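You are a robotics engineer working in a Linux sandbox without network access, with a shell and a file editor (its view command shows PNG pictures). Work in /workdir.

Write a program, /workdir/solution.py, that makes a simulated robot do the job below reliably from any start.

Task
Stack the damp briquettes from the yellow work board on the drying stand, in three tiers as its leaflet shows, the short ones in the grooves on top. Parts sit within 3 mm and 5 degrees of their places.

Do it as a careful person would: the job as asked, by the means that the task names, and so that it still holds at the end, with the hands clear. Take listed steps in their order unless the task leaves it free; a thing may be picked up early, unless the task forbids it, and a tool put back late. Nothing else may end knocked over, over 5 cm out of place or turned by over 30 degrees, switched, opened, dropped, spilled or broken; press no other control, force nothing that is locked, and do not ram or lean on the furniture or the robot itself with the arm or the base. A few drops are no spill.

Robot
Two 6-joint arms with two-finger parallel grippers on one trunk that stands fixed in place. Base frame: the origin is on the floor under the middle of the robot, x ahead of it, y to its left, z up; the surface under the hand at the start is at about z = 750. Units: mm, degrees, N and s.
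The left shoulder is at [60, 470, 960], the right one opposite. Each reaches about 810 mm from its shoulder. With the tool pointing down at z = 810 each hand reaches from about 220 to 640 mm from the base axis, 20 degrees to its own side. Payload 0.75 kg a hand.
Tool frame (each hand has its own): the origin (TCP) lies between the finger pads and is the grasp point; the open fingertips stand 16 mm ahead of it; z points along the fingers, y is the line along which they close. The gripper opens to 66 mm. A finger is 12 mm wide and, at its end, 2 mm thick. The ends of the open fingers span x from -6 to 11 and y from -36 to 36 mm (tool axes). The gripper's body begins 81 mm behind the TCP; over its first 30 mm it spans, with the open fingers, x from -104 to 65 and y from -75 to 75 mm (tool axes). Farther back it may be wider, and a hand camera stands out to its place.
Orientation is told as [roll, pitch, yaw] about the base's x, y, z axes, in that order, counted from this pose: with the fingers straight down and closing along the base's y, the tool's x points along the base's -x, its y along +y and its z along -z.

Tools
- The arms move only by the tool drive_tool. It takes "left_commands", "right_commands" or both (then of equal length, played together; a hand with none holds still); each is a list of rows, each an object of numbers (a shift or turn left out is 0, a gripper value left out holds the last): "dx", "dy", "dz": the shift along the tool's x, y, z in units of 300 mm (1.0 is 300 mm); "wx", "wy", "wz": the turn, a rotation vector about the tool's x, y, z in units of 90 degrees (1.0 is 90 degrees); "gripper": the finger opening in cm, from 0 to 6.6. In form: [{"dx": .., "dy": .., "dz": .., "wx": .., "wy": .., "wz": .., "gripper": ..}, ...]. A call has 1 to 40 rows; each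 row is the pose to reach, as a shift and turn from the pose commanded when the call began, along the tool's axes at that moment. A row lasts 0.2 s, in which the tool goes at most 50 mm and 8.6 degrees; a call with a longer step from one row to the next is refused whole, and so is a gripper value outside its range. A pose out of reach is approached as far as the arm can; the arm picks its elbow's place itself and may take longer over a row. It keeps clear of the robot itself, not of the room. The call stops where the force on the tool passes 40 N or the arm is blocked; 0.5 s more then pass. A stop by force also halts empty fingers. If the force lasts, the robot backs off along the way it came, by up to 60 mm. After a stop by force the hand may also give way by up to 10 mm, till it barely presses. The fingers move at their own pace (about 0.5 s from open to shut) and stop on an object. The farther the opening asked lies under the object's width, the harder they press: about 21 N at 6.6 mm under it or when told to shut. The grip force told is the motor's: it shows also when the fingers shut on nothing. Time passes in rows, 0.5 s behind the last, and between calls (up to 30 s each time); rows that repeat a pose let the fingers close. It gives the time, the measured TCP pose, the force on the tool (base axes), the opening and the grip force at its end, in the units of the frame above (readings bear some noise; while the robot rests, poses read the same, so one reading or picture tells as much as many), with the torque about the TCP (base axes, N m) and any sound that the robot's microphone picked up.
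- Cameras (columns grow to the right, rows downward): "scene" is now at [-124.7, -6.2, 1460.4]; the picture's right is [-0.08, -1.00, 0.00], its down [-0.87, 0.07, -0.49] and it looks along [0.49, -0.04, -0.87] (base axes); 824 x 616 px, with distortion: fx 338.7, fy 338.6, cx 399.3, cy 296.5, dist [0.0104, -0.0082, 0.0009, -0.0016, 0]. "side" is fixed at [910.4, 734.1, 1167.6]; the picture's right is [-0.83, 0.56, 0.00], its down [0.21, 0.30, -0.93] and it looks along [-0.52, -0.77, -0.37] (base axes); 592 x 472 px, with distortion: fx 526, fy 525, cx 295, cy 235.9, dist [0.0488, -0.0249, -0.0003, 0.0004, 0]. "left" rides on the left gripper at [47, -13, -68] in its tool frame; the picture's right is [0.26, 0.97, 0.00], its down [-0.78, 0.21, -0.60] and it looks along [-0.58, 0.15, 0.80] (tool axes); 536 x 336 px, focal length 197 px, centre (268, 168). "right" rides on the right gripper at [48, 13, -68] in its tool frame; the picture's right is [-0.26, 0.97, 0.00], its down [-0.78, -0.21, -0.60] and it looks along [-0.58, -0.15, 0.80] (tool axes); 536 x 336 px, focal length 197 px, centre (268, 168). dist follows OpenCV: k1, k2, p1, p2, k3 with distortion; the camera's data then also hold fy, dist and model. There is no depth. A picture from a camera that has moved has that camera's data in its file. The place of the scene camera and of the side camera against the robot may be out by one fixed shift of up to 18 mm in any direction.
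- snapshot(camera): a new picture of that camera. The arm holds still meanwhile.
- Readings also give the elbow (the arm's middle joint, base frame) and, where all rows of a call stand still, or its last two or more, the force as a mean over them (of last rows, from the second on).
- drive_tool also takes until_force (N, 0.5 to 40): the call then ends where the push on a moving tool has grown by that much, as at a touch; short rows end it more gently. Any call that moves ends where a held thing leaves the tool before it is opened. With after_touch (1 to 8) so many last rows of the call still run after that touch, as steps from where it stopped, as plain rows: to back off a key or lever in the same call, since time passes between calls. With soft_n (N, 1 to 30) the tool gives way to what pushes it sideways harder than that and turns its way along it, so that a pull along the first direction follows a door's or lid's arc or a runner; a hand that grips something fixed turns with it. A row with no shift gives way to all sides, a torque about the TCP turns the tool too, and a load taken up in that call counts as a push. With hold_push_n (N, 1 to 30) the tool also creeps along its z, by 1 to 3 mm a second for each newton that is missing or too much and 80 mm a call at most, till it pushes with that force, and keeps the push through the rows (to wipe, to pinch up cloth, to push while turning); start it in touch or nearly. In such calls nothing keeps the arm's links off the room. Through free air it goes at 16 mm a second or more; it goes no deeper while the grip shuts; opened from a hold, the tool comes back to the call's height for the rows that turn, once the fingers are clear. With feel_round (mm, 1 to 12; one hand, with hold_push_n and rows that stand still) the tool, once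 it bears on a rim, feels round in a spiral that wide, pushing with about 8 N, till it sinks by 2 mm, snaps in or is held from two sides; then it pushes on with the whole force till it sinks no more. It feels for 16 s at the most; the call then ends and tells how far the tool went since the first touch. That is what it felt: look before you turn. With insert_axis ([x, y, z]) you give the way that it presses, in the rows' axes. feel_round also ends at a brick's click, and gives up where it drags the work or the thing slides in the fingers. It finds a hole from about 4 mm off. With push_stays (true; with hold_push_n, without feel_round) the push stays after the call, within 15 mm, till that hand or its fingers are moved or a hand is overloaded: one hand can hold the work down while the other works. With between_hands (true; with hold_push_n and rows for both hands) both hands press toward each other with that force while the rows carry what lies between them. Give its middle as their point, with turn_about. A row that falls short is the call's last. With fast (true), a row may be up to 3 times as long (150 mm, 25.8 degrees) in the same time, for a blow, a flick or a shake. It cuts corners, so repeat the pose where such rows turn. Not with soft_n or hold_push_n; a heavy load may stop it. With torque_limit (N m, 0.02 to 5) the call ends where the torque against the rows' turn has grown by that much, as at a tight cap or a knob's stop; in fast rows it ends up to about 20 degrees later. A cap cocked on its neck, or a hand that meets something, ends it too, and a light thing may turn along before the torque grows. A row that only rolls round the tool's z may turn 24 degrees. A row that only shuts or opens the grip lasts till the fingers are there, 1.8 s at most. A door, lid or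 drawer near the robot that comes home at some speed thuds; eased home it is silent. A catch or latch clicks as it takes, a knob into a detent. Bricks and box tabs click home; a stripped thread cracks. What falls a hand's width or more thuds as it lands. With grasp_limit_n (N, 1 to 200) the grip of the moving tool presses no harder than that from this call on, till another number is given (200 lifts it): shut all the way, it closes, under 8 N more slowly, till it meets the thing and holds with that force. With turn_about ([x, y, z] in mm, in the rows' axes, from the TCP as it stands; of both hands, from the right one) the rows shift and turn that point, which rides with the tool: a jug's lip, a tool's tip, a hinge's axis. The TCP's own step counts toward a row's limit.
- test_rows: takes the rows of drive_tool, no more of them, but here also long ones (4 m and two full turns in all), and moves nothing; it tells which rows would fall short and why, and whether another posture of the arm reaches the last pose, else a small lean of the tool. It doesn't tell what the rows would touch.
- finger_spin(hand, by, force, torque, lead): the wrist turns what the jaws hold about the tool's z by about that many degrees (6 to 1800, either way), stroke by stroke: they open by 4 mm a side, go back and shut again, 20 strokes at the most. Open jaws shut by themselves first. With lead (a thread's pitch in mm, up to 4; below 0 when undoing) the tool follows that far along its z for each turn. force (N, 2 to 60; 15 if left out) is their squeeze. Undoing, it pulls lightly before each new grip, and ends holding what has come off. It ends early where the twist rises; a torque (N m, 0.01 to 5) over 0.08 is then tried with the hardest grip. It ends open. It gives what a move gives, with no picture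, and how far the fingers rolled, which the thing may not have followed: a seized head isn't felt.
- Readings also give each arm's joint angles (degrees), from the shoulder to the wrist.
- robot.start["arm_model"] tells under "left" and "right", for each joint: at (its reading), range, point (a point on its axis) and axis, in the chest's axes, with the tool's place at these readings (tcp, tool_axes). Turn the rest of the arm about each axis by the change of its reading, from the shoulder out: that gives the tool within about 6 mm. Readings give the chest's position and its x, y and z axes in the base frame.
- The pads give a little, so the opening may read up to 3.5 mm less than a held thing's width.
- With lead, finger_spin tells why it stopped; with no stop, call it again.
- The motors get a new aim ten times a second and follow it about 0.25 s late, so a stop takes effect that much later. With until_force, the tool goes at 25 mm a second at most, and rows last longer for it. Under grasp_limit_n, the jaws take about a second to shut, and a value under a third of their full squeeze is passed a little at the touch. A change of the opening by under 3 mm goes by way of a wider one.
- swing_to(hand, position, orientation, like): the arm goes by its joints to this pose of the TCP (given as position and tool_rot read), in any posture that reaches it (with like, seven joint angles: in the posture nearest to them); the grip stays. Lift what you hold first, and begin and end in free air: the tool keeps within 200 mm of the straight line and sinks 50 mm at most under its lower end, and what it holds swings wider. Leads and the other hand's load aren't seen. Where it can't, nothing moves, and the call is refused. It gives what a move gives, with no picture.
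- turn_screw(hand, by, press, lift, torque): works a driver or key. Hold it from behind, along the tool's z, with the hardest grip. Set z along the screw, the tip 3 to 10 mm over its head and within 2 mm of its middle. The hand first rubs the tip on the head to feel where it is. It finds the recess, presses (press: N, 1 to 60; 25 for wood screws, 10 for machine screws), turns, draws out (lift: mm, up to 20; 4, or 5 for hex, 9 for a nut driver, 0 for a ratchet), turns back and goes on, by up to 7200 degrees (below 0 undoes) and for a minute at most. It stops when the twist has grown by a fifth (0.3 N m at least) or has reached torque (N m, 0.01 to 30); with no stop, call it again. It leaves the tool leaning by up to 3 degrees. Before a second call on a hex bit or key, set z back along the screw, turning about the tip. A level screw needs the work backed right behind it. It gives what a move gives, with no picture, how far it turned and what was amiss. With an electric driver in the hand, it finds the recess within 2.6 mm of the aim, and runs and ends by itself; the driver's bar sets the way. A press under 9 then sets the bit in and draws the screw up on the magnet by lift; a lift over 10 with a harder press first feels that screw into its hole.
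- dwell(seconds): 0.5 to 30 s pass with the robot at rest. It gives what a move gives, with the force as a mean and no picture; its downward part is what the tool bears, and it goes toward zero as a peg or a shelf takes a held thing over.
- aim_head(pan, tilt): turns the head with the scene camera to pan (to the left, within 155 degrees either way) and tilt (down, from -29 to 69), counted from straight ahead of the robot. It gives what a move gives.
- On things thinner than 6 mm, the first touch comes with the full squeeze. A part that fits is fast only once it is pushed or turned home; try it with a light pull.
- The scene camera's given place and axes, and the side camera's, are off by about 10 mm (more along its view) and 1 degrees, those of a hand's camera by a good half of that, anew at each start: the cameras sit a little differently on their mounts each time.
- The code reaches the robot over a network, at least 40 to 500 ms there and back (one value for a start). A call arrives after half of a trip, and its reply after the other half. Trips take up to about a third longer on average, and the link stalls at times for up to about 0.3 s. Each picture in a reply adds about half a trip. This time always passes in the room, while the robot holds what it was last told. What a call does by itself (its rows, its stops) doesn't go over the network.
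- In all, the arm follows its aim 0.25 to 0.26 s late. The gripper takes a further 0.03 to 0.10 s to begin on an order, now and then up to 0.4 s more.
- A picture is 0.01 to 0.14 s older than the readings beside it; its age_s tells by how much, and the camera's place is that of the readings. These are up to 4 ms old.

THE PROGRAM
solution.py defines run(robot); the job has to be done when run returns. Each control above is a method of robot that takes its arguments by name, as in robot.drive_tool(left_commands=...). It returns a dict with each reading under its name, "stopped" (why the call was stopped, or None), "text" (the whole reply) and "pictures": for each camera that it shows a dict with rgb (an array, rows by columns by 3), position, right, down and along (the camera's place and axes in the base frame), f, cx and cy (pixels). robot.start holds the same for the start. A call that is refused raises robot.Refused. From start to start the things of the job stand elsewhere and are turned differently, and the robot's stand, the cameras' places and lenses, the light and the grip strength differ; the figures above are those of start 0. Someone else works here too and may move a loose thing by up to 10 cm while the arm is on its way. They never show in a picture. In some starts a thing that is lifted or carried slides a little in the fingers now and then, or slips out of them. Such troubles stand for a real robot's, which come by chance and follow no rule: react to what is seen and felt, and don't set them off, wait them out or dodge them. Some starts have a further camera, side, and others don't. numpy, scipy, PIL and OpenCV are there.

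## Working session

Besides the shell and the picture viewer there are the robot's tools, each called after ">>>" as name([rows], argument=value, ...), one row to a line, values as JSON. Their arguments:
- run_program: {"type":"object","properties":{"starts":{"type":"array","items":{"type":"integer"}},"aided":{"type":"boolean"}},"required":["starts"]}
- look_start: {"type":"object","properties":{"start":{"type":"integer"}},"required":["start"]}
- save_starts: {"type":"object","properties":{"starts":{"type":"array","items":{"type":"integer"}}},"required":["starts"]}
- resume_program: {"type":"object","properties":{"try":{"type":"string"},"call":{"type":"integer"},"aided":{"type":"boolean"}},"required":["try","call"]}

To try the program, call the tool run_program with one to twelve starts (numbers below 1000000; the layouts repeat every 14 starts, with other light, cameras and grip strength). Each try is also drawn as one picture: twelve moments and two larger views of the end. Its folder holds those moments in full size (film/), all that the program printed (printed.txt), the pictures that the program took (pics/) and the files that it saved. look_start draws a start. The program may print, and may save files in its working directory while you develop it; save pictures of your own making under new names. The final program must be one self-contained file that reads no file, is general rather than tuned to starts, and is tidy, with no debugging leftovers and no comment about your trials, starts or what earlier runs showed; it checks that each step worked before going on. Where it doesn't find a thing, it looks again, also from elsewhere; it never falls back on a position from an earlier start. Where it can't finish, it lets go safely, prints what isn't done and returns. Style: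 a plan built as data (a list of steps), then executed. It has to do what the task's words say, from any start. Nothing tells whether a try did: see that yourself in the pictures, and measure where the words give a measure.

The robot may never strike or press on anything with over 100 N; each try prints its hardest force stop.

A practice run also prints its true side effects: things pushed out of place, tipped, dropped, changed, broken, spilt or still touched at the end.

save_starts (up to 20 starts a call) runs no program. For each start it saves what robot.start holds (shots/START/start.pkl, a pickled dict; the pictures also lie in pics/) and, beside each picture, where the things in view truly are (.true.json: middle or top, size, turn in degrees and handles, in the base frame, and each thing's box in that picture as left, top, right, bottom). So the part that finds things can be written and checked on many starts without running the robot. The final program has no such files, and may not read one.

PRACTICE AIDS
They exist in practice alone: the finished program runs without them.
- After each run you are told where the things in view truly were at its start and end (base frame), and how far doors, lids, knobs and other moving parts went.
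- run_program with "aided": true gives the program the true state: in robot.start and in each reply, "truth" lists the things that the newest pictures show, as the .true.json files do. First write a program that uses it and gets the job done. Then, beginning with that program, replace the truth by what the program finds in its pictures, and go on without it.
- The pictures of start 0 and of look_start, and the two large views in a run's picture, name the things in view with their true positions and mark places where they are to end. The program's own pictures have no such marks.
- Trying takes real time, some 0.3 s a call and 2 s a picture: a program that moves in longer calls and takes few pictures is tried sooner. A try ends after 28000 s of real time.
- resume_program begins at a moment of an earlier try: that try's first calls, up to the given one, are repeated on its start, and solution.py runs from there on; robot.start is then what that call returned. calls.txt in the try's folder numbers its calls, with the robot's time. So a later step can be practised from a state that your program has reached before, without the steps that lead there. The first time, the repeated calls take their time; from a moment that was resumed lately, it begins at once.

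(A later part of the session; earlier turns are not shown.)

>>> run_program(starts=[318,323,324,325,326,327,328,329,330,331,332,333], aided=true)

```text
start 318: the program ran to its end; ended at 1067 s after 558 calls; force stops 0; side effects: none; picture: runs/024_start318/film.png
truly, at the start (base frame, mm): long damp briquette middle [274.0, 329.0, 776.0], turned -92.0 degrees; long damp briquette middle [330.0, 329.0, 776.0], turned 90.0 degrees; long damp briquette middle [386.0, 329.0, 776.0], turned -88.0 degrees; long damp briquette middle [442.0, 329.0, 776.0], turned -91.0 degrees; notched rail middle [423.0, 109.0, 794.0], turned -90.0 degrees; notched rail middle [470.0, 109.0, 794.0], turned -90.0 degrees; long damp briquette middle [485.0, 329.0, 776.0], turned -87.0 degrees; long damp briquette middle [552.0, 349.0, 776.0], turned 62.0 degrees; long damp briquette middle [292.0, -112.0, 776.0], turned -162.0 degrees; long damp briquette middle [280.0, -314.0, 767.0], turned -40.0 degrees; notched rail middle [517.0, 109.0, 794.0], turned -90.0 degrees; notched rail middle [564.0, 109.0, 794.0], turned -90.0 degrees; long damp briquette middle [386.0, -111.0, 776.0], turned -91.0 degrees; long damp briquette middle [442.0, -111.0, 776.0], turned -89.0 degrees; long damp briquette middle [498.0, -111.0, 776.0], turned 88.0 degrees; long damp briquette middle [670.0, -163.0, 767.0], turned 65.0 degrees
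truly, at the end (base frame, mm): long damp briquette middle [319.0, 190.0, 804.0], turned 0.0 degrees; long damp briquette middle [319.0, 83.0, 804.0], turned -179.0 degrees; long damp briquette middle [319.0, 136.0, 804.0], turned 1.0 degrees; long damp briquette middle [318.0, 136.0, 860.0], turned 1.0 degrees; notched rail middle [291.0, 109.0, 822.0], turned -90.0 degrees; notched rail middle [348.0, 109.0, 822.0], turned -90.0 degrees; long damp briquette middle [319.0, 190.0, 860.0], turned 1.0 degrees; long damp briquette middle [319.0, 29.0, 804.0], turned -179.0 degrees; long damp briquette middle [318.0, 136.0, 916.0], turned -180.0 degrees; long damp briquette middle [321.0, 28.0, 860.0], turned -179.0 degrees; notched rail middle [291.0, 109.0, 878.0], turned 90.0 degrees; notched rail middle [347.0, 109.0, 878.0], turned 90.0 degrees; long damp briquette middle [319.0, 190.0, 916.0], turned -180.0 degrees; long damp briquette middle [318.0, 82.0, 860.0], turned -180.0 degrees; long damp briquette middle [318.0, 28.0, 916.0], turned 0.0 degrees; long damp briquette middle [319.0, 83.0, 916.0], turned -1.0 degrees
424 third tier: the long briquette does not sit in its place
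548 All briquettes are stacked.

start 323: the program ran to its end; ended at 1299 s after 685 calls; force stops 0; side effects: none; picture: runs/024_start323/film.png
truly, at the start (base frame, mm): long damp briquette middle [324.0, 329.0, 776.0], turned -92.0 degrees; long damp briquette middle [380.0, 329.0, 776.0], turned 90.0 degrees; long damp briquette middle [436.0, 329.0, 776.0], turned -88.0 degrees; long damp briquette middle [492.0, 329.0, 776.0], turned -91.0 degrees; notched rail middle [473.0, 109.0, 794.0], turned -90.0 degrees; notched rail middle [520.0, 109.0, 794.0], turned -90.0 degrees; long damp briquette middle [548.0, 329.0, 776.0], turned 91.0 degrees; long damp briquette middle [604.0, 329.0, 776.0], turned -92.0 degrees; long damp briquette middle [324.0, -111.0, 776.0], turned -90.0 degrees; long damp briquette middle [380.0, -111.0, 776.0], turned 92.0 degrees; notched rail middle [567.0, 109.0, 794.0], turned -90.0 degrees; notched rail middle [614.0, 109.0, 794.0], turned -90.0 degrees; long damp briquette middle [436.0, -111.0, 776.0], turned -91.0 degrees; long damp briquette middle [492.0, -111.0, 776.0], turned -89.0 degrees; long damp briquette middle [713.0, -148.0, 767.0], turned 172.0 degrees; long damp briquette middle [604.0, -111.0, 776.0], turned -90.0 degrees
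truly, at the end (base frame, mm): long damp briquette middle [370.0, 190.0, 804.0], turned 1.0 degrees; long damp briquette middle [369.0, 136.0, 804.0], turned -179.0 degrees; long damp briquette middle [368.0, 82.0, 804.0], turned 1.0 degrees; long damp briquette middle [370.0, 29.0, 804.0], turned 1.0 degrees; notched rail middle [341.0, 109.0, 822.0], turned -90.0 degrees; notched rail middle [397.0, 109.0, 822.0], turned 90.0 degrees; long damp briquette middle [370.0, 190.0, 860.0], turned 180.0 degrees; long damp briquette middle [369.0, 136.0, 860.0], turned 0.0 degrees; long damp briquette middle [368.0, 83.0, 860.0], turned 0.0 degrees; long damp briquette middle [370.0, 28.0, 860.0], turned -1.0 degrees; notched rail middle [341.0, 109.0, 878.0], turned 90.0 degrees; notched rail middle [398.0, 108.0, 878.0], turned -90.0 degrees; long damp briquette middle [368.0, 189.0, 916.0], turned -179.0 degrees; long damp briquette middle [369.0, 27.0, 916.0], turned -179.0 degrees; long damp briquette middle [369.0, 81.0, 916.0], turned 0.0 degrees; long damp briquette middle [368.0, 137.0, 916.0], turned 180.0 degrees
378 third tier: the long briquette does not sit in its place
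523 outer grooves: it is not clear how the short briquette sits in the hand
548 outer grooves: it is not clear how the short briquette sits in the hand
621 outer grooves: it is not clear how the short briquette sits in the hand
644 outer grooves: it is not clear how the short briquette sits in the hand
675 All briquettes are stacked.

start 324: the program ran to its end; ended at 999 s after 553 calls; force stops 0; side effects: none; picture: runs/024_start324/film.png
truly, at the start (base frame, mm): long damp briquette middle [274.0, 279.0, 776.0], turned -92.0 degrees; long damp briquette middle [330.0, 279.0, 776.0], turned 90.0 degrees; long damp briquette middle [386.0, 279.0, 776.0], turned -88.0 degrees; long damp briquette middle [442.0, 279.0, 776.0], turned -91.0 degrees; notched rail middle [423.0, 59.0, 794.0], turned -90.0 degrees; notched rail middle [470.0, 59.0, 794.0], turned -90.0 degrees; long damp briquette middle [486.0, 346.0, 776.0], turned 86.0 degrees; long damp briquette middle [554.0, 279.0, 776.0], turned -92.0 degrees; long damp briquette middle [274.0, -161.0, 776.0], turned -90.0 degrees; long damp briquette middle [330.0, -161.0, 776.0], turned 92.0 degrees; notched rail middle [517.0, 59.0, 794.0], turned -90.0 degrees; notched rail middle [564.0, 59.0, 794.0], turned -90.0 degrees; long damp briquette middle [386.0, -161.0, 776.0], turned -91.0 degrees; long damp briquette middle [442.0, -161.0, 776.0], turned -89.0 degrees; long damp briquette middle [522.0, -128.0, 776.0], turned 56.0 degrees; long damp briquette middle [652.0, -209.0, 767.0], turned 5.0 degrees
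truly, at the end (base frame, mm): long damp briquette middle [319.0, 86.0, 860.0], turned -179.0 degrees; long damp briquette middle [320.0, 86.0, 804.0], turned -179.0 degrees; long damp briquette middle [319.0, 141.0, 804.0], turned 1.0 degrees; long damp briquette middle [320.0, 32.0, 804.0], turned 1.0 degrees; notched rail middle [291.0, 60.0, 822.0], turned -90.0 degrees; notched rail middle [347.0, 59.0, 822.0], turned -90.0 degrees; long damp briquette middle [318.0, 32.0, 860.0], turned 1.0 degrees; long damp briquette middle [318.0, 141.0, 860.0], turned 1.0 degrees; long damp briquette middle [319.0, -22.0, 804.0], turned -180.0 degrees; long damp briquette middle [319.0, 31.0, 916.0], turned 1.0 degrees; notched rail middle [290.0, 59.0, 878.0], turned 90.0 degrees; notched rail middle [348.0, 58.0, 878.0], turned -90.0 degrees; long damp briquette middle [319.0, 141.0, 916.0], turned -179.0 degrees; long damp briquette middle [319.0, -22.0, 860.0], turned -179.0 degrees; long damp briquette middle [319.0, -24.0, 916.0], turned 0.0 degrees; long damp briquette middle [319.0, 87.0, 916.0], turned -180.0 degrees
435 middle groove: it is not clear how the short briquette sits in the hand
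543 All briquettes are stacked.

start 325: the program ran to its end; ended at 947 s after 485 calls; force stops 1, the hardest at 46 N; side effects: none; picture: runs/024_start325/film.png
truly, at the start (base frame, mm): long damp briquette middle [252.0, 430.0, 776.0], turned -81.0 degrees; long damp briquette middle [330.0, 379.0, 776.0], turned 90.0 degrees; long damp briquette middle [386.0, 379.0, 776.0], turned -88.0 degrees; long damp briquette middle [424.0, 438.0, 776.0], turned -89.0 degrees; notched rail middle [423.0, 159.0, 794.0], turned -90.0 degrees; notched rail middle [470.0, 159.0, 794.0], turned -90.0 degrees; long damp briquette middle [498.0, 379.0, 776.0], turned 91.0 degrees; long damp briquette middle [554.0, 379.0, 776.0], turned -92.0 degrees; long damp briquette middle [274.0, -61.0, 776.0], turned -90.0 degrees; long damp briquette middle [330.0, -61.0, 776.0], turned 92.0 degrees; notched rail middle [517.0, 159.0, 794.0], turned -90.0 degrees; notched rail middle [580.0, 175.0, 794.0], turned 93.0 degrees; long damp briquette middle [386.0, -61.0, 776.0], turned -91.0 degrees; long damp briquette middle [442.0, -61.0, 776.0], turned -89.0 degrees; long damp briquette middle [498.0, -61.0, 776.0], turned 88.0 degrees; long damp briquette middle [665.0, -75.0, 767.0], turned -31.0 degrees
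truly, at the end (base frame, mm): long damp briquette middle [319.0, 132.0, 860.0], turned -180.0 degrees; long damp briquette middle [318.0, 239.0, 804.0], turned -179.0 degrees; long damp briquette middle [319.0, 185.0, 804.0], turned 0.0 degrees; long damp briquette middle [320.0, 240.0, 860.0], turned 0.0 degrees; notched rail middle [291.0, 158.0, 822.0], turned -90.0 degrees; notched rail middle [347.0, 159.0, 822.0], turned -90.0 degrees; long damp briquette middle [319.0, 133.0, 804.0], turned -179.0 degrees; long damp briquette middle [318.0, 78.0, 804.0], turned 1.0 degrees; long damp briquette middle [319.0, 186.0, 860.0], turned 1.0 degrees; long damp briquette middle [318.0, 240.0, 916.0], turned -179.0 degrees; notched rail middle [291.0, 159.0, 878.0], turned -90.0 degrees; notched rail middle [347.0, 159.0, 878.0], turned -90.0 degrees; long damp briquette middle [320.0, 185.0, 916.0], turned 1.0 degrees; long damp briquette middle [319.0, 78.0, 860.0], turned -180.0 degrees; long damp briquette middle [319.0, 78.0, 916.0], turned -1.0 degrees; long damp briquette middle [273.0, 615.0, 845.0], turned 5.0 degrees
450 third tier: the long briquette does not sit in its place
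450 a long briquette has been pushed out of its place
474 third tier: the left arm was stopped: stopped in row 2 (left hand): the force on the tool passed its limit at 46 N (the readings are from after the st
476 third tier: no hand can bring the long briquette there
476 third tier: no hand can bring the long briquette there
476 third tier: no hand can bring the long briquette there
477 third tier: no hand can bring the long briquette there
477 third tier: no hand can bring the long briquette there
477 third tier: no hand can bring the long briquette there
478 third tier: no hand can bring the long briquette there
478 third tier: no hand can bring the long briquette there
478 third tier: no hand can bring the long briquette there
479 third tier: no hand can bring the long briquette there
479 third tier: no hand can bring the long briquette there
479 third tier: no hand can bring the long briquette there
480 third tier: no hand can bring the long briquette there
480 third tier: no hand can bring the long briquette there
480 Stopped: the third tier makes no headway.
485 Not done: third tier, middle groove, outer grooves.

start 326: the program ran to its end; ended at 1228 s after 699 calls; force stops 0; side effects: none; picture: runs/024_start326/film.png
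truly, at the start (base frame, mm): long damp briquette middle [346.0, 293.0, 776.0], turned 79.0 degrees; long damp briquette middle [430.0, 279.0, 776.0], turned 90.0 degrees; long damp briquette middle [486.0, 279.0, 776.0], turned -88.0 degrees; long damp briquette middle [542.0, 279.0, 776.0], turned -91.0 degrees; notched rail middle [523.0, 59.0, 794.0], turned -90.0 degrees; notched rail middle [570.0, 59.0, 794.0], turned -90.0 degrees; long damp briquette middle [598.0, 279.0, 776.0], turned 91.0 degrees; long damp briquette middle [654.0, 279.0, 776.0], turned -92.0 degrees; long damp briquette middle [374.0, -161.0, 776.0], turned -90.0 degrees; long damp briquette middle [430.0, -161.0, 776.0], turned 92.0 degrees; notched rail middle [617.0, 59.0, 794.0], turned -90.0 degrees; notched rail middle [664.0, 59.0, 794.0], turned -90.0 degrees; long damp briquette middle [486.0, -161.0, 776.0], turned -91.0 degrees; long damp briquette middle [558.0, -148.0, 776.0], turned -152.0 degrees; long damp briquette middle [739.0, -181.0, 767.0], turned -60.0 degrees; long damp briquette middle [654.0, -161.0, 776.0], turned -90.0 degrees
truly, at the end (base frame, mm): long damp briquette middle [419.0, 140.0, 860.0], turned 180.0 degrees; long damp briquette middle [419.0, 140.0, 804.0], turned -180.0 degrees; long damp briquette middle [418.0, 86.0, 804.0], turned 1.0 degrees; long damp briquette middle [418.0, 33.0, 804.0], turned 1.0 degrees; notched rail middle [447.0, 58.0, 822.0], turned -90.0 degrees; notched rail middle [391.0, 58.0, 822.0], turned -90.0 degrees; long damp briquette middle [419.0, 87.0, 860.0], turned -180.0 degrees; long damp briquette middle [418.0, 32.0, 860.0], turned 0.0 degrees; long damp briquette middle [419.0, -22.0, 804.0], turned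 0.0 degrees; long damp briquette middle [420.0, 85.0, 916.0], turned 0.0 degrees; notched rail middle [391.0, 59.0, 878.0], turned 90.0 degrees; notched rail middle [447.0, 59.0, 878.0], turned 90.0 degrees; long damp briquette middle [419.0, -21.0, 916.0], turned -180.0 degrees; long damp briquette middle [418.0, -22.0, 860.0], turned -179.0 degrees; long damp briquette middle [419.0, 140.0, 916.0], turned 0.0 degrees; long damp briquette middle [420.0, 31.0, 916.0], turned 0.0 degrees
660 outer grooves: it is not clear how the short briquette sits in the hand
689 All briquettes are stacked.

start 327: the program ran to its end; ended at 991 s after 576 calls; force stops 0; side effects: none; picture: runs/024_start327/film.png
truly, at the start (base frame, mm): long damp briquette middle [274.0, 279.0, 776.0], turned -92.0 degrees; long damp briquette middle [330.0, 279.0, 776.0], turned 90.0 degrees; long damp briquette middle [386.0, 279.0, 776.0], turned -88.0 degrees; long damp briquette middle [442.0, 279.0, 776.0], turned -91.0 degrees; notched rail middle [423.0, 59.0, 794.0], turned -90.0 degrees; notched rail middle [470.0, 59.0, 794.0], turned -90.0 degrees; long damp briquette middle [498.0, 279.0, 776.0], turned 91.0 degrees; long damp briquette middle [554.0, 279.0, 776.0], turned -92.0 degrees; long damp briquette middle [279.0, -236.0, 776.0], turned 3.0 degrees; long damp briquette middle [264.0, -147.0, 776.0], turned -20.0 degrees; notched rail middle [517.0, 59.0, 794.0], turned -90.0 degrees; notched rail middle [564.0, 59.0, 794.0], turned -90.0 degrees; long damp briquette middle [386.0, -161.0, 776.0], turned -91.0 degrees; long damp briquette middle [442.0, -161.0, 776.0], turned -89.0 degrees; long damp briquette middle [521.0, -158.0,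 776.0], turned 148.0 degrees; long damp briquette middle [680.0, -166.0, 767.0], turned -127.0 degrees
truly, at the end (base frame, mm): long damp briquette middle [319.0, 140.0, 860.0], turned 1.0 degrees; long damp briquette middle [318.0, 140.0, 804.0], turned -179.0 degrees; long damp briquette middle [318.0, 86.0, 804.0], turned 1.0 degrees; long damp briquette middle [318.0, 32.0, 804.0], turned 1.0 degrees; notched rail middle [291.0, 59.0, 822.0], turned -90.0 degrees; notched rail middle [347.0, 58.0, 822.0], turned 90.0 degrees; long damp briquette middle [319.0, 32.0, 860.0], turned 1.0 degrees; long damp briquette middle [318.0, 85.0, 860.0], turned 1.0 degrees; long damp briquette middle [318.0, -22.0, 804.0], turned 1.0 degrees; long damp briquette middle [319.0, 31.0, 916.0], turned -179.0 degrees; notched rail middle [291.0, 59.0, 878.0], turned 90.0 degrees; notched rail middle [347.0, 58.0, 878.0], turned -90.0 degrees; long damp briquette middle [319.0, -23.0, 916.0], turned -180.0 degrees; long damp briquette middle [318.0, -23.0, 860.0], turned -180.0 degrees; long damp briquette middle [318.0, 86.0, 916.0], turned 0.0 degrees; long damp briquette middle [318.0, 139.0, 916.0], turned -180.0 degrees
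180 second tier: the long briquette does not sit in its place
352 third tier: the long briquette does not sit in its place
566 All briquettes are stacked.

start 328: the program ran to its end; ended at 984 s after 513 calls; force stops 0; side effects: none; picture: runs/024_start328/film.png
truly, at the start (base frame, mm): long damp briquette middle [274.0, 279.0, 776.0], turned -92.0 degrees; long damp briquette middle [330.0, 279.0, 776.0], turned 90.0 degrees; long damp briquette middle [386.0, 279.0, 776.0], turned -88.0 degrees; long damp briquette middle [442.0, 279.0, 776.0], turned -91.0 degrees; notched rail middle [423.0, 59.0, 794.0], turned -90.0 degrees; notched rail middle [470.0, 59.0, 794.0], turned -90.0 degrees; long damp briquette middle [498.0, 279.0, 776.0], turned 91.0 degrees; long damp briquette middle [546.0, 339.0, 776.0], turned 112.0 degrees; long damp briquette middle [253.0, -218.0, 776.0], turned -76.0 degrees; long damp briquette middle [330.0, -161.0, 776.0], turned 92.0 degrees; notched rail middle [627.0, -89.0, 785.0], turned 90.0 degrees; notched rail middle [532.0, 47.0, 794.0], turned 84.0 degrees; long damp briquette middle [386.0, -161.0, 776.0], turned -91.0 degrees; long damp briquette middle [442.0, -161.0, 776.0], turned -89.0 degrees; long damp briquette middle [498.0, -161.0, 776.0], turned 88.0 degrees; long damp briquette middle [554.0, -161.0, 776.0], turned -90.0 degrees
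truly, at the end (base frame, mm): long damp briquette middle [318.0, 140.0, 804.0], turned 1.0 degrees; long damp briquette middle [319.0, 86.0, 804.0], turned -179.0 degrees; long damp briquette middle [318.0, 33.0, 804.0], turned 0.0 degrees; long damp briquette middle [318.0, 141.0, 860.0], turned 1.0 degrees; notched rail middle [291.0, 60.0, 822.0], turned -90.0 degrees; notched rail middle [347.0, 59.0, 822.0], turned -90.0 degrees; long damp briquette middle [319.0, 87.0, 860.0], turned -179.0 degrees; long damp briquette middle [318.0, 141.0, 916.0], turned 0.0 degrees; long damp briquette middle [318.0, 86.0, 916.0], turned -180.0 degrees; long damp briquette middle [319.0, -22.0, 804.0], turned 0.0 degrees; notched rail middle [291.0, 59.0, 878.0], turned 90.0 degrees; notched rail middle [348.0, 60.0, 878.0], turned 90.0 degrees; long damp briquette middle [319.0, -22.0, 916.0], turned -179.0 degrees; long damp briquette middle [320.0, -21.0, 860.0], turned -179.0 degrees; long damp briquette middle [319.0, 33.0, 860.0], turned 1.0 degrees; long damp briquette middle [319.0, 32.0, 916.0], turned -180.0 degrees
503 All briquettes are stacked.

start 329: the program ran to its end; ended at 1054 s after 577 calls; force stops 0; side effects: none; picture: runs/024_start329/film.png
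truly, at the start (base frame, mm): long damp briquette middle [274.0, 329.0, 776.0], turned -92.0 degrees; long damp briquette middle [330.0, 329.0, 776.0], turned 90.0 degrees; long damp briquette middle [386.0, 329.0, 776.0], turned -88.0 degrees; long damp briquette middle [442.0, 329.0, 776.0], turned -91.0 degrees; notched rail middle [423.0, 109.0, 794.0], turned -90.0 degrees; notched rail middle [470.0, 109.0, 794.0], turned -90.0 degrees; long damp briquette middle [610.0, 213.0, 767.0], turned 92.0 degrees; long damp briquette middle [513.0, 341.0, 776.0], turned 103.0 degrees; long damp briquette middle [274.0, -111.0, 776.0], turned -90.0 degrees; long damp briquette middle [330.0, -111.0, 776.0], turned 92.0 degrees; notched rail middle [517.0, 109.0, 794.0], turned -90.0 degrees; notched rail middle [564.0, 109.0, 794.0], turned -90.0 degrees; long damp briquette middle [386.0, -111.0, 776.0], turned -91.0 degrees; long damp briquette middle [442.0, -111.0, 776.0], turned -89.0 degrees; long damp briquette middle [629.0, -65.0, 767.0], turned -79.0 degrees; long damp briquette middle [622.0, -166.0, 772.0], turned 6.0 degrees
truly, at the end (base frame, mm): long damp briquette middle [318.0, 190.0, 860.0], turned 179.0 degrees; long damp briquette middle [320.0, 28.0, 804.0], turned -179.0 degrees; long damp briquette middle [319.0, 136.0, 804.0], turned 1.0 degrees; long damp briquette middle [318.0, 82.0, 804.0], turned 0.0 degrees; notched rail middle [291.0, 109.0, 822.0], turned -90.0 degrees; notched rail middle [347.0, 109.0, 822.0], turned -90.0 degrees; long damp briquette middle [321.0, 190.0, 916.0], turned 1.0 degrees; long damp briquette middle [320.0, 190.0, 804.0], turned -179.0 degrees; long damp briquette middle [320.0, 28.0, 916.0],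 turned -179.0 degrees; long damp briquette middle [320.0, 136.0, 860.0], turned -1.0 degrees; notched rail middle [291.0, 109.0, 878.0], turned 90.0 degrees; notched rail middle [348.0, 108.0, 878.0], turned 90.0 degrees; long damp briquette middle [319.0, 28.0, 860.0], turned -179.0 degrees; long damp briquette middle [319.0, 82.0, 860.0], turned -180.0 degrees; long damp briquette middle [319.0, 81.0, 916.0], turned -180.0 degrees; long damp briquette middle [320.0, 136.0, 916.0], turned -179.0 degrees
567 All briquettes are stacked.

start 330: the program ran to its end; ended at 1080 s after 524 calls; force stops 0; side effects: none; picture: runs/024_start330/film.png
truly, at the start (base frame, mm): long damp briquette middle [274.0, 279.0, 776.0], turned -92.0 degrees; long damp briquette middle [330.0, 279.0, 776.0], turned 90.0 degrees; long damp briquette middle [386.0, 279.0, 776.0], turned -88.0 degrees; long damp briquette middle [428.0, 335.0, 776.0], turned -100.0 degrees; notched rail middle [423.0, 59.0, 794.0], turned -90.0 degrees; notched rail middle [470.0, 59.0, 794.0], turned -90.0 degrees; long damp briquette middle [579.0, 191.0, 776.0], turned 165.0 degrees; long damp briquette middle [511.0, 276.0, 776.0], turned 136.0 degrees; long damp briquette middle [274.0, -161.0, 776.0], turned -90.0 degrees; long damp briquette middle [265.0, -359.0, 767.0], turned 75.0 degrees; notched rail middle [517.0, 59.0, 794.0], turned -90.0 degrees; notched rail middle [611.0, 0.0, 785.0], turned -88.0 degrees; long damp briquette middle [310.0, -126.0, 776.0], turned -92.0 degrees; long damp briquette middle [407.0, -147.0, 776.0], turned 59.0 degrees; long damp briquette middle [498.0, -161.0, 776.0], turned 88.0 degrees; long damp briquette middle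 [554.0, -161.0, 776.0], turned -90.0 degrees
truly, at the end (base frame, mm): long damp briquette middle [319.0, 86.0, 860.0], turned -179.0 degrees; long damp briquette middle [319.0, 85.0, 804.0], turned -179.0 degrees; long damp briquette middle [319.0, 32.0, 804.0], turned 1.0 degrees; long damp briquette middle [319.0, 141.0, 860.0], turned 0.0 degrees; notched rail middle [291.0, 59.0, 822.0], turned -90.0 degrees; notched rail middle [347.0, 58.0, 822.0], turned 90.0 degrees; long damp briquette middle [319.0, 31.0, 860.0], turned 1.0 degrees; long damp briquette middle [318.0, 139.0, 804.0], turned -180.0 degrees; long damp briquette middle [318.0, 31.0, 916.0], turned -180.0 degrees; long damp briquette middle [319.0, -21.0, 916.0], turned 0.0 degrees; notched rail middle [290.0, 58.0, 878.0], turned 90.0 degrees; notched rail middle [347.0, 58.0, 878.0], turned 90.0 degrees; long damp briquette middle [318.0, 141.0, 917.0], turned -179.0 degrees; long damp briquette middle [318.0, -22.0, 804.0], turned 0.0 degrees; long damp briquette middle [319.0, -22.0, 860.0], turned 0.0 degrees; long damp briquette middle [318.0, 85.0, 916.0], turned -179.0 degrees
346 third tier: the right arm has no free way
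514 All briquettes are stacked.

start 331: the program ran to its end; ended at 824 s after 462 calls; force stops 0; side effects: none; picture: runs/024_start331/film.png
truly, at the start (base frame, mm): long damp briquette middle [245.0, 261.0, 776.0], turned 86.0 degrees; long damp briquette middle [330.0, 229.0, 776.0], turned 90.0 degrees; long damp briquette middle [386.0, 229.0, 776.0], turned -88.0 degrees; long damp briquette middle [442.0, 229.0, 776.0], turned -91.0 degrees; notched rail middle [423.0, 9.0, 794.0], turned -90.0 degrees; notched rail middle [470.0, 9.0, 794.0], turned -90.0 degrees; long damp briquette middle [498.0, 229.0, 776.0], turned 91.0 degrees; long damp briquette middle [561.0, 238.0, 776.0], turned 76.0 degrees; long damp briquette middle [274.0, -211.0, 776.0], turned -90.0 degrees; long damp briquette middle [330.0, -211.0, 776.0], turned 92.0 degrees; notched rail middle [517.0, 9.0, 794.0], turned -90.0 degrees; notched rail middle [564.0, 9.0, 794.0], turned -90.0 degrees; long damp briquette middle [386.0, -211.0, 776.0], turned -91.0 degrees; long damp briquette middle [442.0, -211.0, 776.0], turned -89.0 degrees; long damp briquette middle [658.0, -224.0, 767.0], turned -2.0 degrees; long damp briquette middle [615.0, -14.0, 767.0], turned -80.0 degrees
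truly, at the end (base frame, mm): long damp briquette middle [319.0, 35.0, 916.0], turned 1.0 degrees; long damp briquette middle [319.0, 90.0, 804.0], turned -179.0 degrees; long damp briquette middle [320.0, 35.0, 804.0], turned 0.0 degrees; long damp briquette middle [319.0, 91.0, 860.0], turned 1.0 degrees; notched rail middle [291.0, 8.0, 822.0], turned -90.0 degrees; notched rail middle [347.0, 9.0, 822.0], turned -90.0 degrees; long damp briquette middle [319.0, 36.0, 860.0], turned -179.0 degrees; long damp briquette middle [319.0, 90.0, 916.0], turned -179.0 degrees; long damp briquette middle [319.0, -73.0, 804.0], turned -179.0 degrees; long damp briquette middle [319.0, -18.0, 804.0], turned 1.0 degrees; notched rail middle [348.0, 8.0, 878.0], turned -90.0 degrees; notched rail middle [291.0, 8.0, 878.0], turned -90.0 degrees; long damp briquette middle [319.0, -19.0, 860.0], turned 0.0 degrees; long damp briquette middle [319.0, -73.0, 860.0], turned -180.0 degrees; long damp briquette middle [319.0, -73.0, 916.0], turned 0.0 degrees; long damp briquette middle [318.0, -18.0, 916.0], turned -179.0 degrees
452 All briquettes are stacked.

start 332: the program ran to its end; ended at 1122 s after 568 calls; force stops 0; side effects: none; picture: runs/024_start332/film.png
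truly, at the start (base frame, mm): long damp briquette middle [274.0, 329.0, 776.0], turned -92.0 degrees; long damp briquette middle [330.0, 329.0, 776.0], turned 90.0 degrees; long damp briquette middle [386.0, 329.0, 776.0], turned -88.0 degrees; long damp briquette middle [442.0, 329.0, 776.0], turned -91.0 degrees; notched rail middle [423.0, 109.0, 794.0], turned -90.0 degrees; notched rail middle [470.0, 109.0, 794.0], turned -90.0 degrees; long damp briquette middle [485.0, 329.0, 776.0], turned -87.0 degrees; long damp briquette middle [552.0, 349.0, 776.0], turned 62.0 degrees; long damp briquette middle [292.0, -112.0, 776.0], turned -162.0 degrees; long damp briquette middle [280.0, -314.0, 767.0], turned -40.0 degrees; notched rail middle [517.0, 109.0, 794.0], turned -90.0 degrees; notched rail middle [564.0, 109.0, 794.0], turned -90.0 degrees; long damp briquette middle [386.0, -111.0, 776.0], turned -91.0 degrees; long damp briquette middle [442.0, -111.0, 776.0], turned -89.0 degrees; long damp briquette middle [498.0, -111.0, 776.0], turned 88.0 degrees; long damp briquette middle [670.0, -163.0, 767.0], turned 65.0 degrees
truly, at the end (base frame, mm): long damp briquette middle [319.0, 191.0, 804.0], turned 1.0 degrees; long damp briquette middle [319.0, 82.0, 804.0], turned -180.0 degrees; long damp briquette middle [318.0, 136.0, 804.0], turned 1.0 degrees; long damp briquette middle [319.0, 136.0, 860.0], turned 1.0 degrees; notched rail middle [291.0, 109.0, 822.0], turned -90.0 degrees; notched rail middle [347.0, 109.0, 822.0], turned -90.0 degrees; long damp briquette middle [319.0, 190.0, 860.0], turned 1.0 degrees; long damp briquette middle [319.0, 28.0, 804.0], turned -179.0 degrees; long damp briquette middle [319.0, 136.0, 916.0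], turned -180.0 degrees; long damp briquette middle [320.0, 29.0, 860.0], turned -179.0 degrees; notched rail middle [291.0, 109.0, 878.0], turned 90.0 degrees; notched rail middle [347.0, 110.0, 878.0], turned 90.0 degrees; long damp briquette middle [318.0, 190.0, 916.0], turned -179.0 degrees; long damp briquette middle [318.0, 82.0, 860.0], turned -180.0 degrees; long damp briquette middle [318.0, 27.0, 916.0], turned 0.0 degrees; long damp briquette middle [318.0, 83.0, 916.0], turned 0.0 degrees
558 All briquettes are stacked.

start 333: the program ran to its end; ended at 1076 s after 643 calls; force stops 0; side effects: none; picture: runs/024_start333/film.png
truly, at the start (base frame, mm): long damp briquette middle [262.0, 420.0, 776.0], turned -94.0 degrees; long damp briquette middle [330.0, 379.0, 776.0], turned 90.0 degrees; long damp briquette middle [386.0, 379.0, 776.0], turned -88.0 degrees; long damp briquette middle [442.0, 379.0, 776.0], turned -91.0 degrees; notched rail middle [423.0, 159.0, 794.0], turned -90.0 degrees; notched rail middle [470.0, 159.0, 794.0], turned -90.0 degrees; long damp briquette middle [498.0, 379.0, 776.0], turned 91.0 degrees; long damp briquette middle [556.0, 424.0, 776.0], turned -114.0 degrees; long damp briquette middle [274.0, -61.0, 776.0], turned -90.0 degrees; long damp briquette middle [330.0, -61.0, 776.0], turned 92.0 degrees; notched rail middle [517.0, 159.0, 794.0], turned -90.0 degrees; notched rail middle [564.0, 159.0, 794.0], turned -90.0 degrees; long damp briquette middle [386.0, -61.0, 776.0], turned -91.0 degrees; long damp briquette middle [442.0, -61.0, 776.0], turned -89.0 degrees; long damp briquette middle [498.0, -61.0, 776.0], turned 88.0 degrees; long damp briquette middle [679.0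, -72.0, 767.0], turned 166.0 degrees
truly, at the end (base frame, mm): long damp briquette middle [318.0, 187.0, 860.0], turned -179.0 degrees; long damp briquette middle [319.0, 132.0, 804.0], turned -179.0 degrees; long damp briquette middle [318.0, 240.0, 804.0], turned 0.0 degrees; long damp briquette middle [320.0, 186.0, 804.0], turned 1.0 degrees; notched rail middle [291.0, 159.0, 822.0], turned -90.0 degrees; notched rail middle [347.0, 159.0, 822.0], turned -90.0 degrees; long damp briquette middle [318.0, 78.0, 804.0], turned -179.0 degrees; long damp briquette middle [318.0, 240.0, 860.0], turned -179.0 degrees; long damp briquette middle [318.0, 132.0, 860.0], turned 1.0 degrees; long damp briquette middle [318.0, 241.0, 916.0], turned 180.0 degrees; notched rail middle [291.0, 160.0, 878.0], turned -90.0 degrees; notched rail middle [346.0, 159.0, 878.0], turned 90.0 degrees; long damp briquette middle [319.0, 186.0, 916.0], turned 1.0 degrees; long damp briquette middle [319.0, 78.0, 860.0], turned 180.0 degrees; long damp briquette middle [318.0, 78.0, 916.0], turned -1.0 degrees; long damp briquette middle [318.0, 132.0, 916.0], turned 0.0 degrees
499 middle groove: it is not clear how the short briquette sits in the hand
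546 outer grooves: it is not clear how the short briquette sits in the hand
633 All briquettes are stacked.
```

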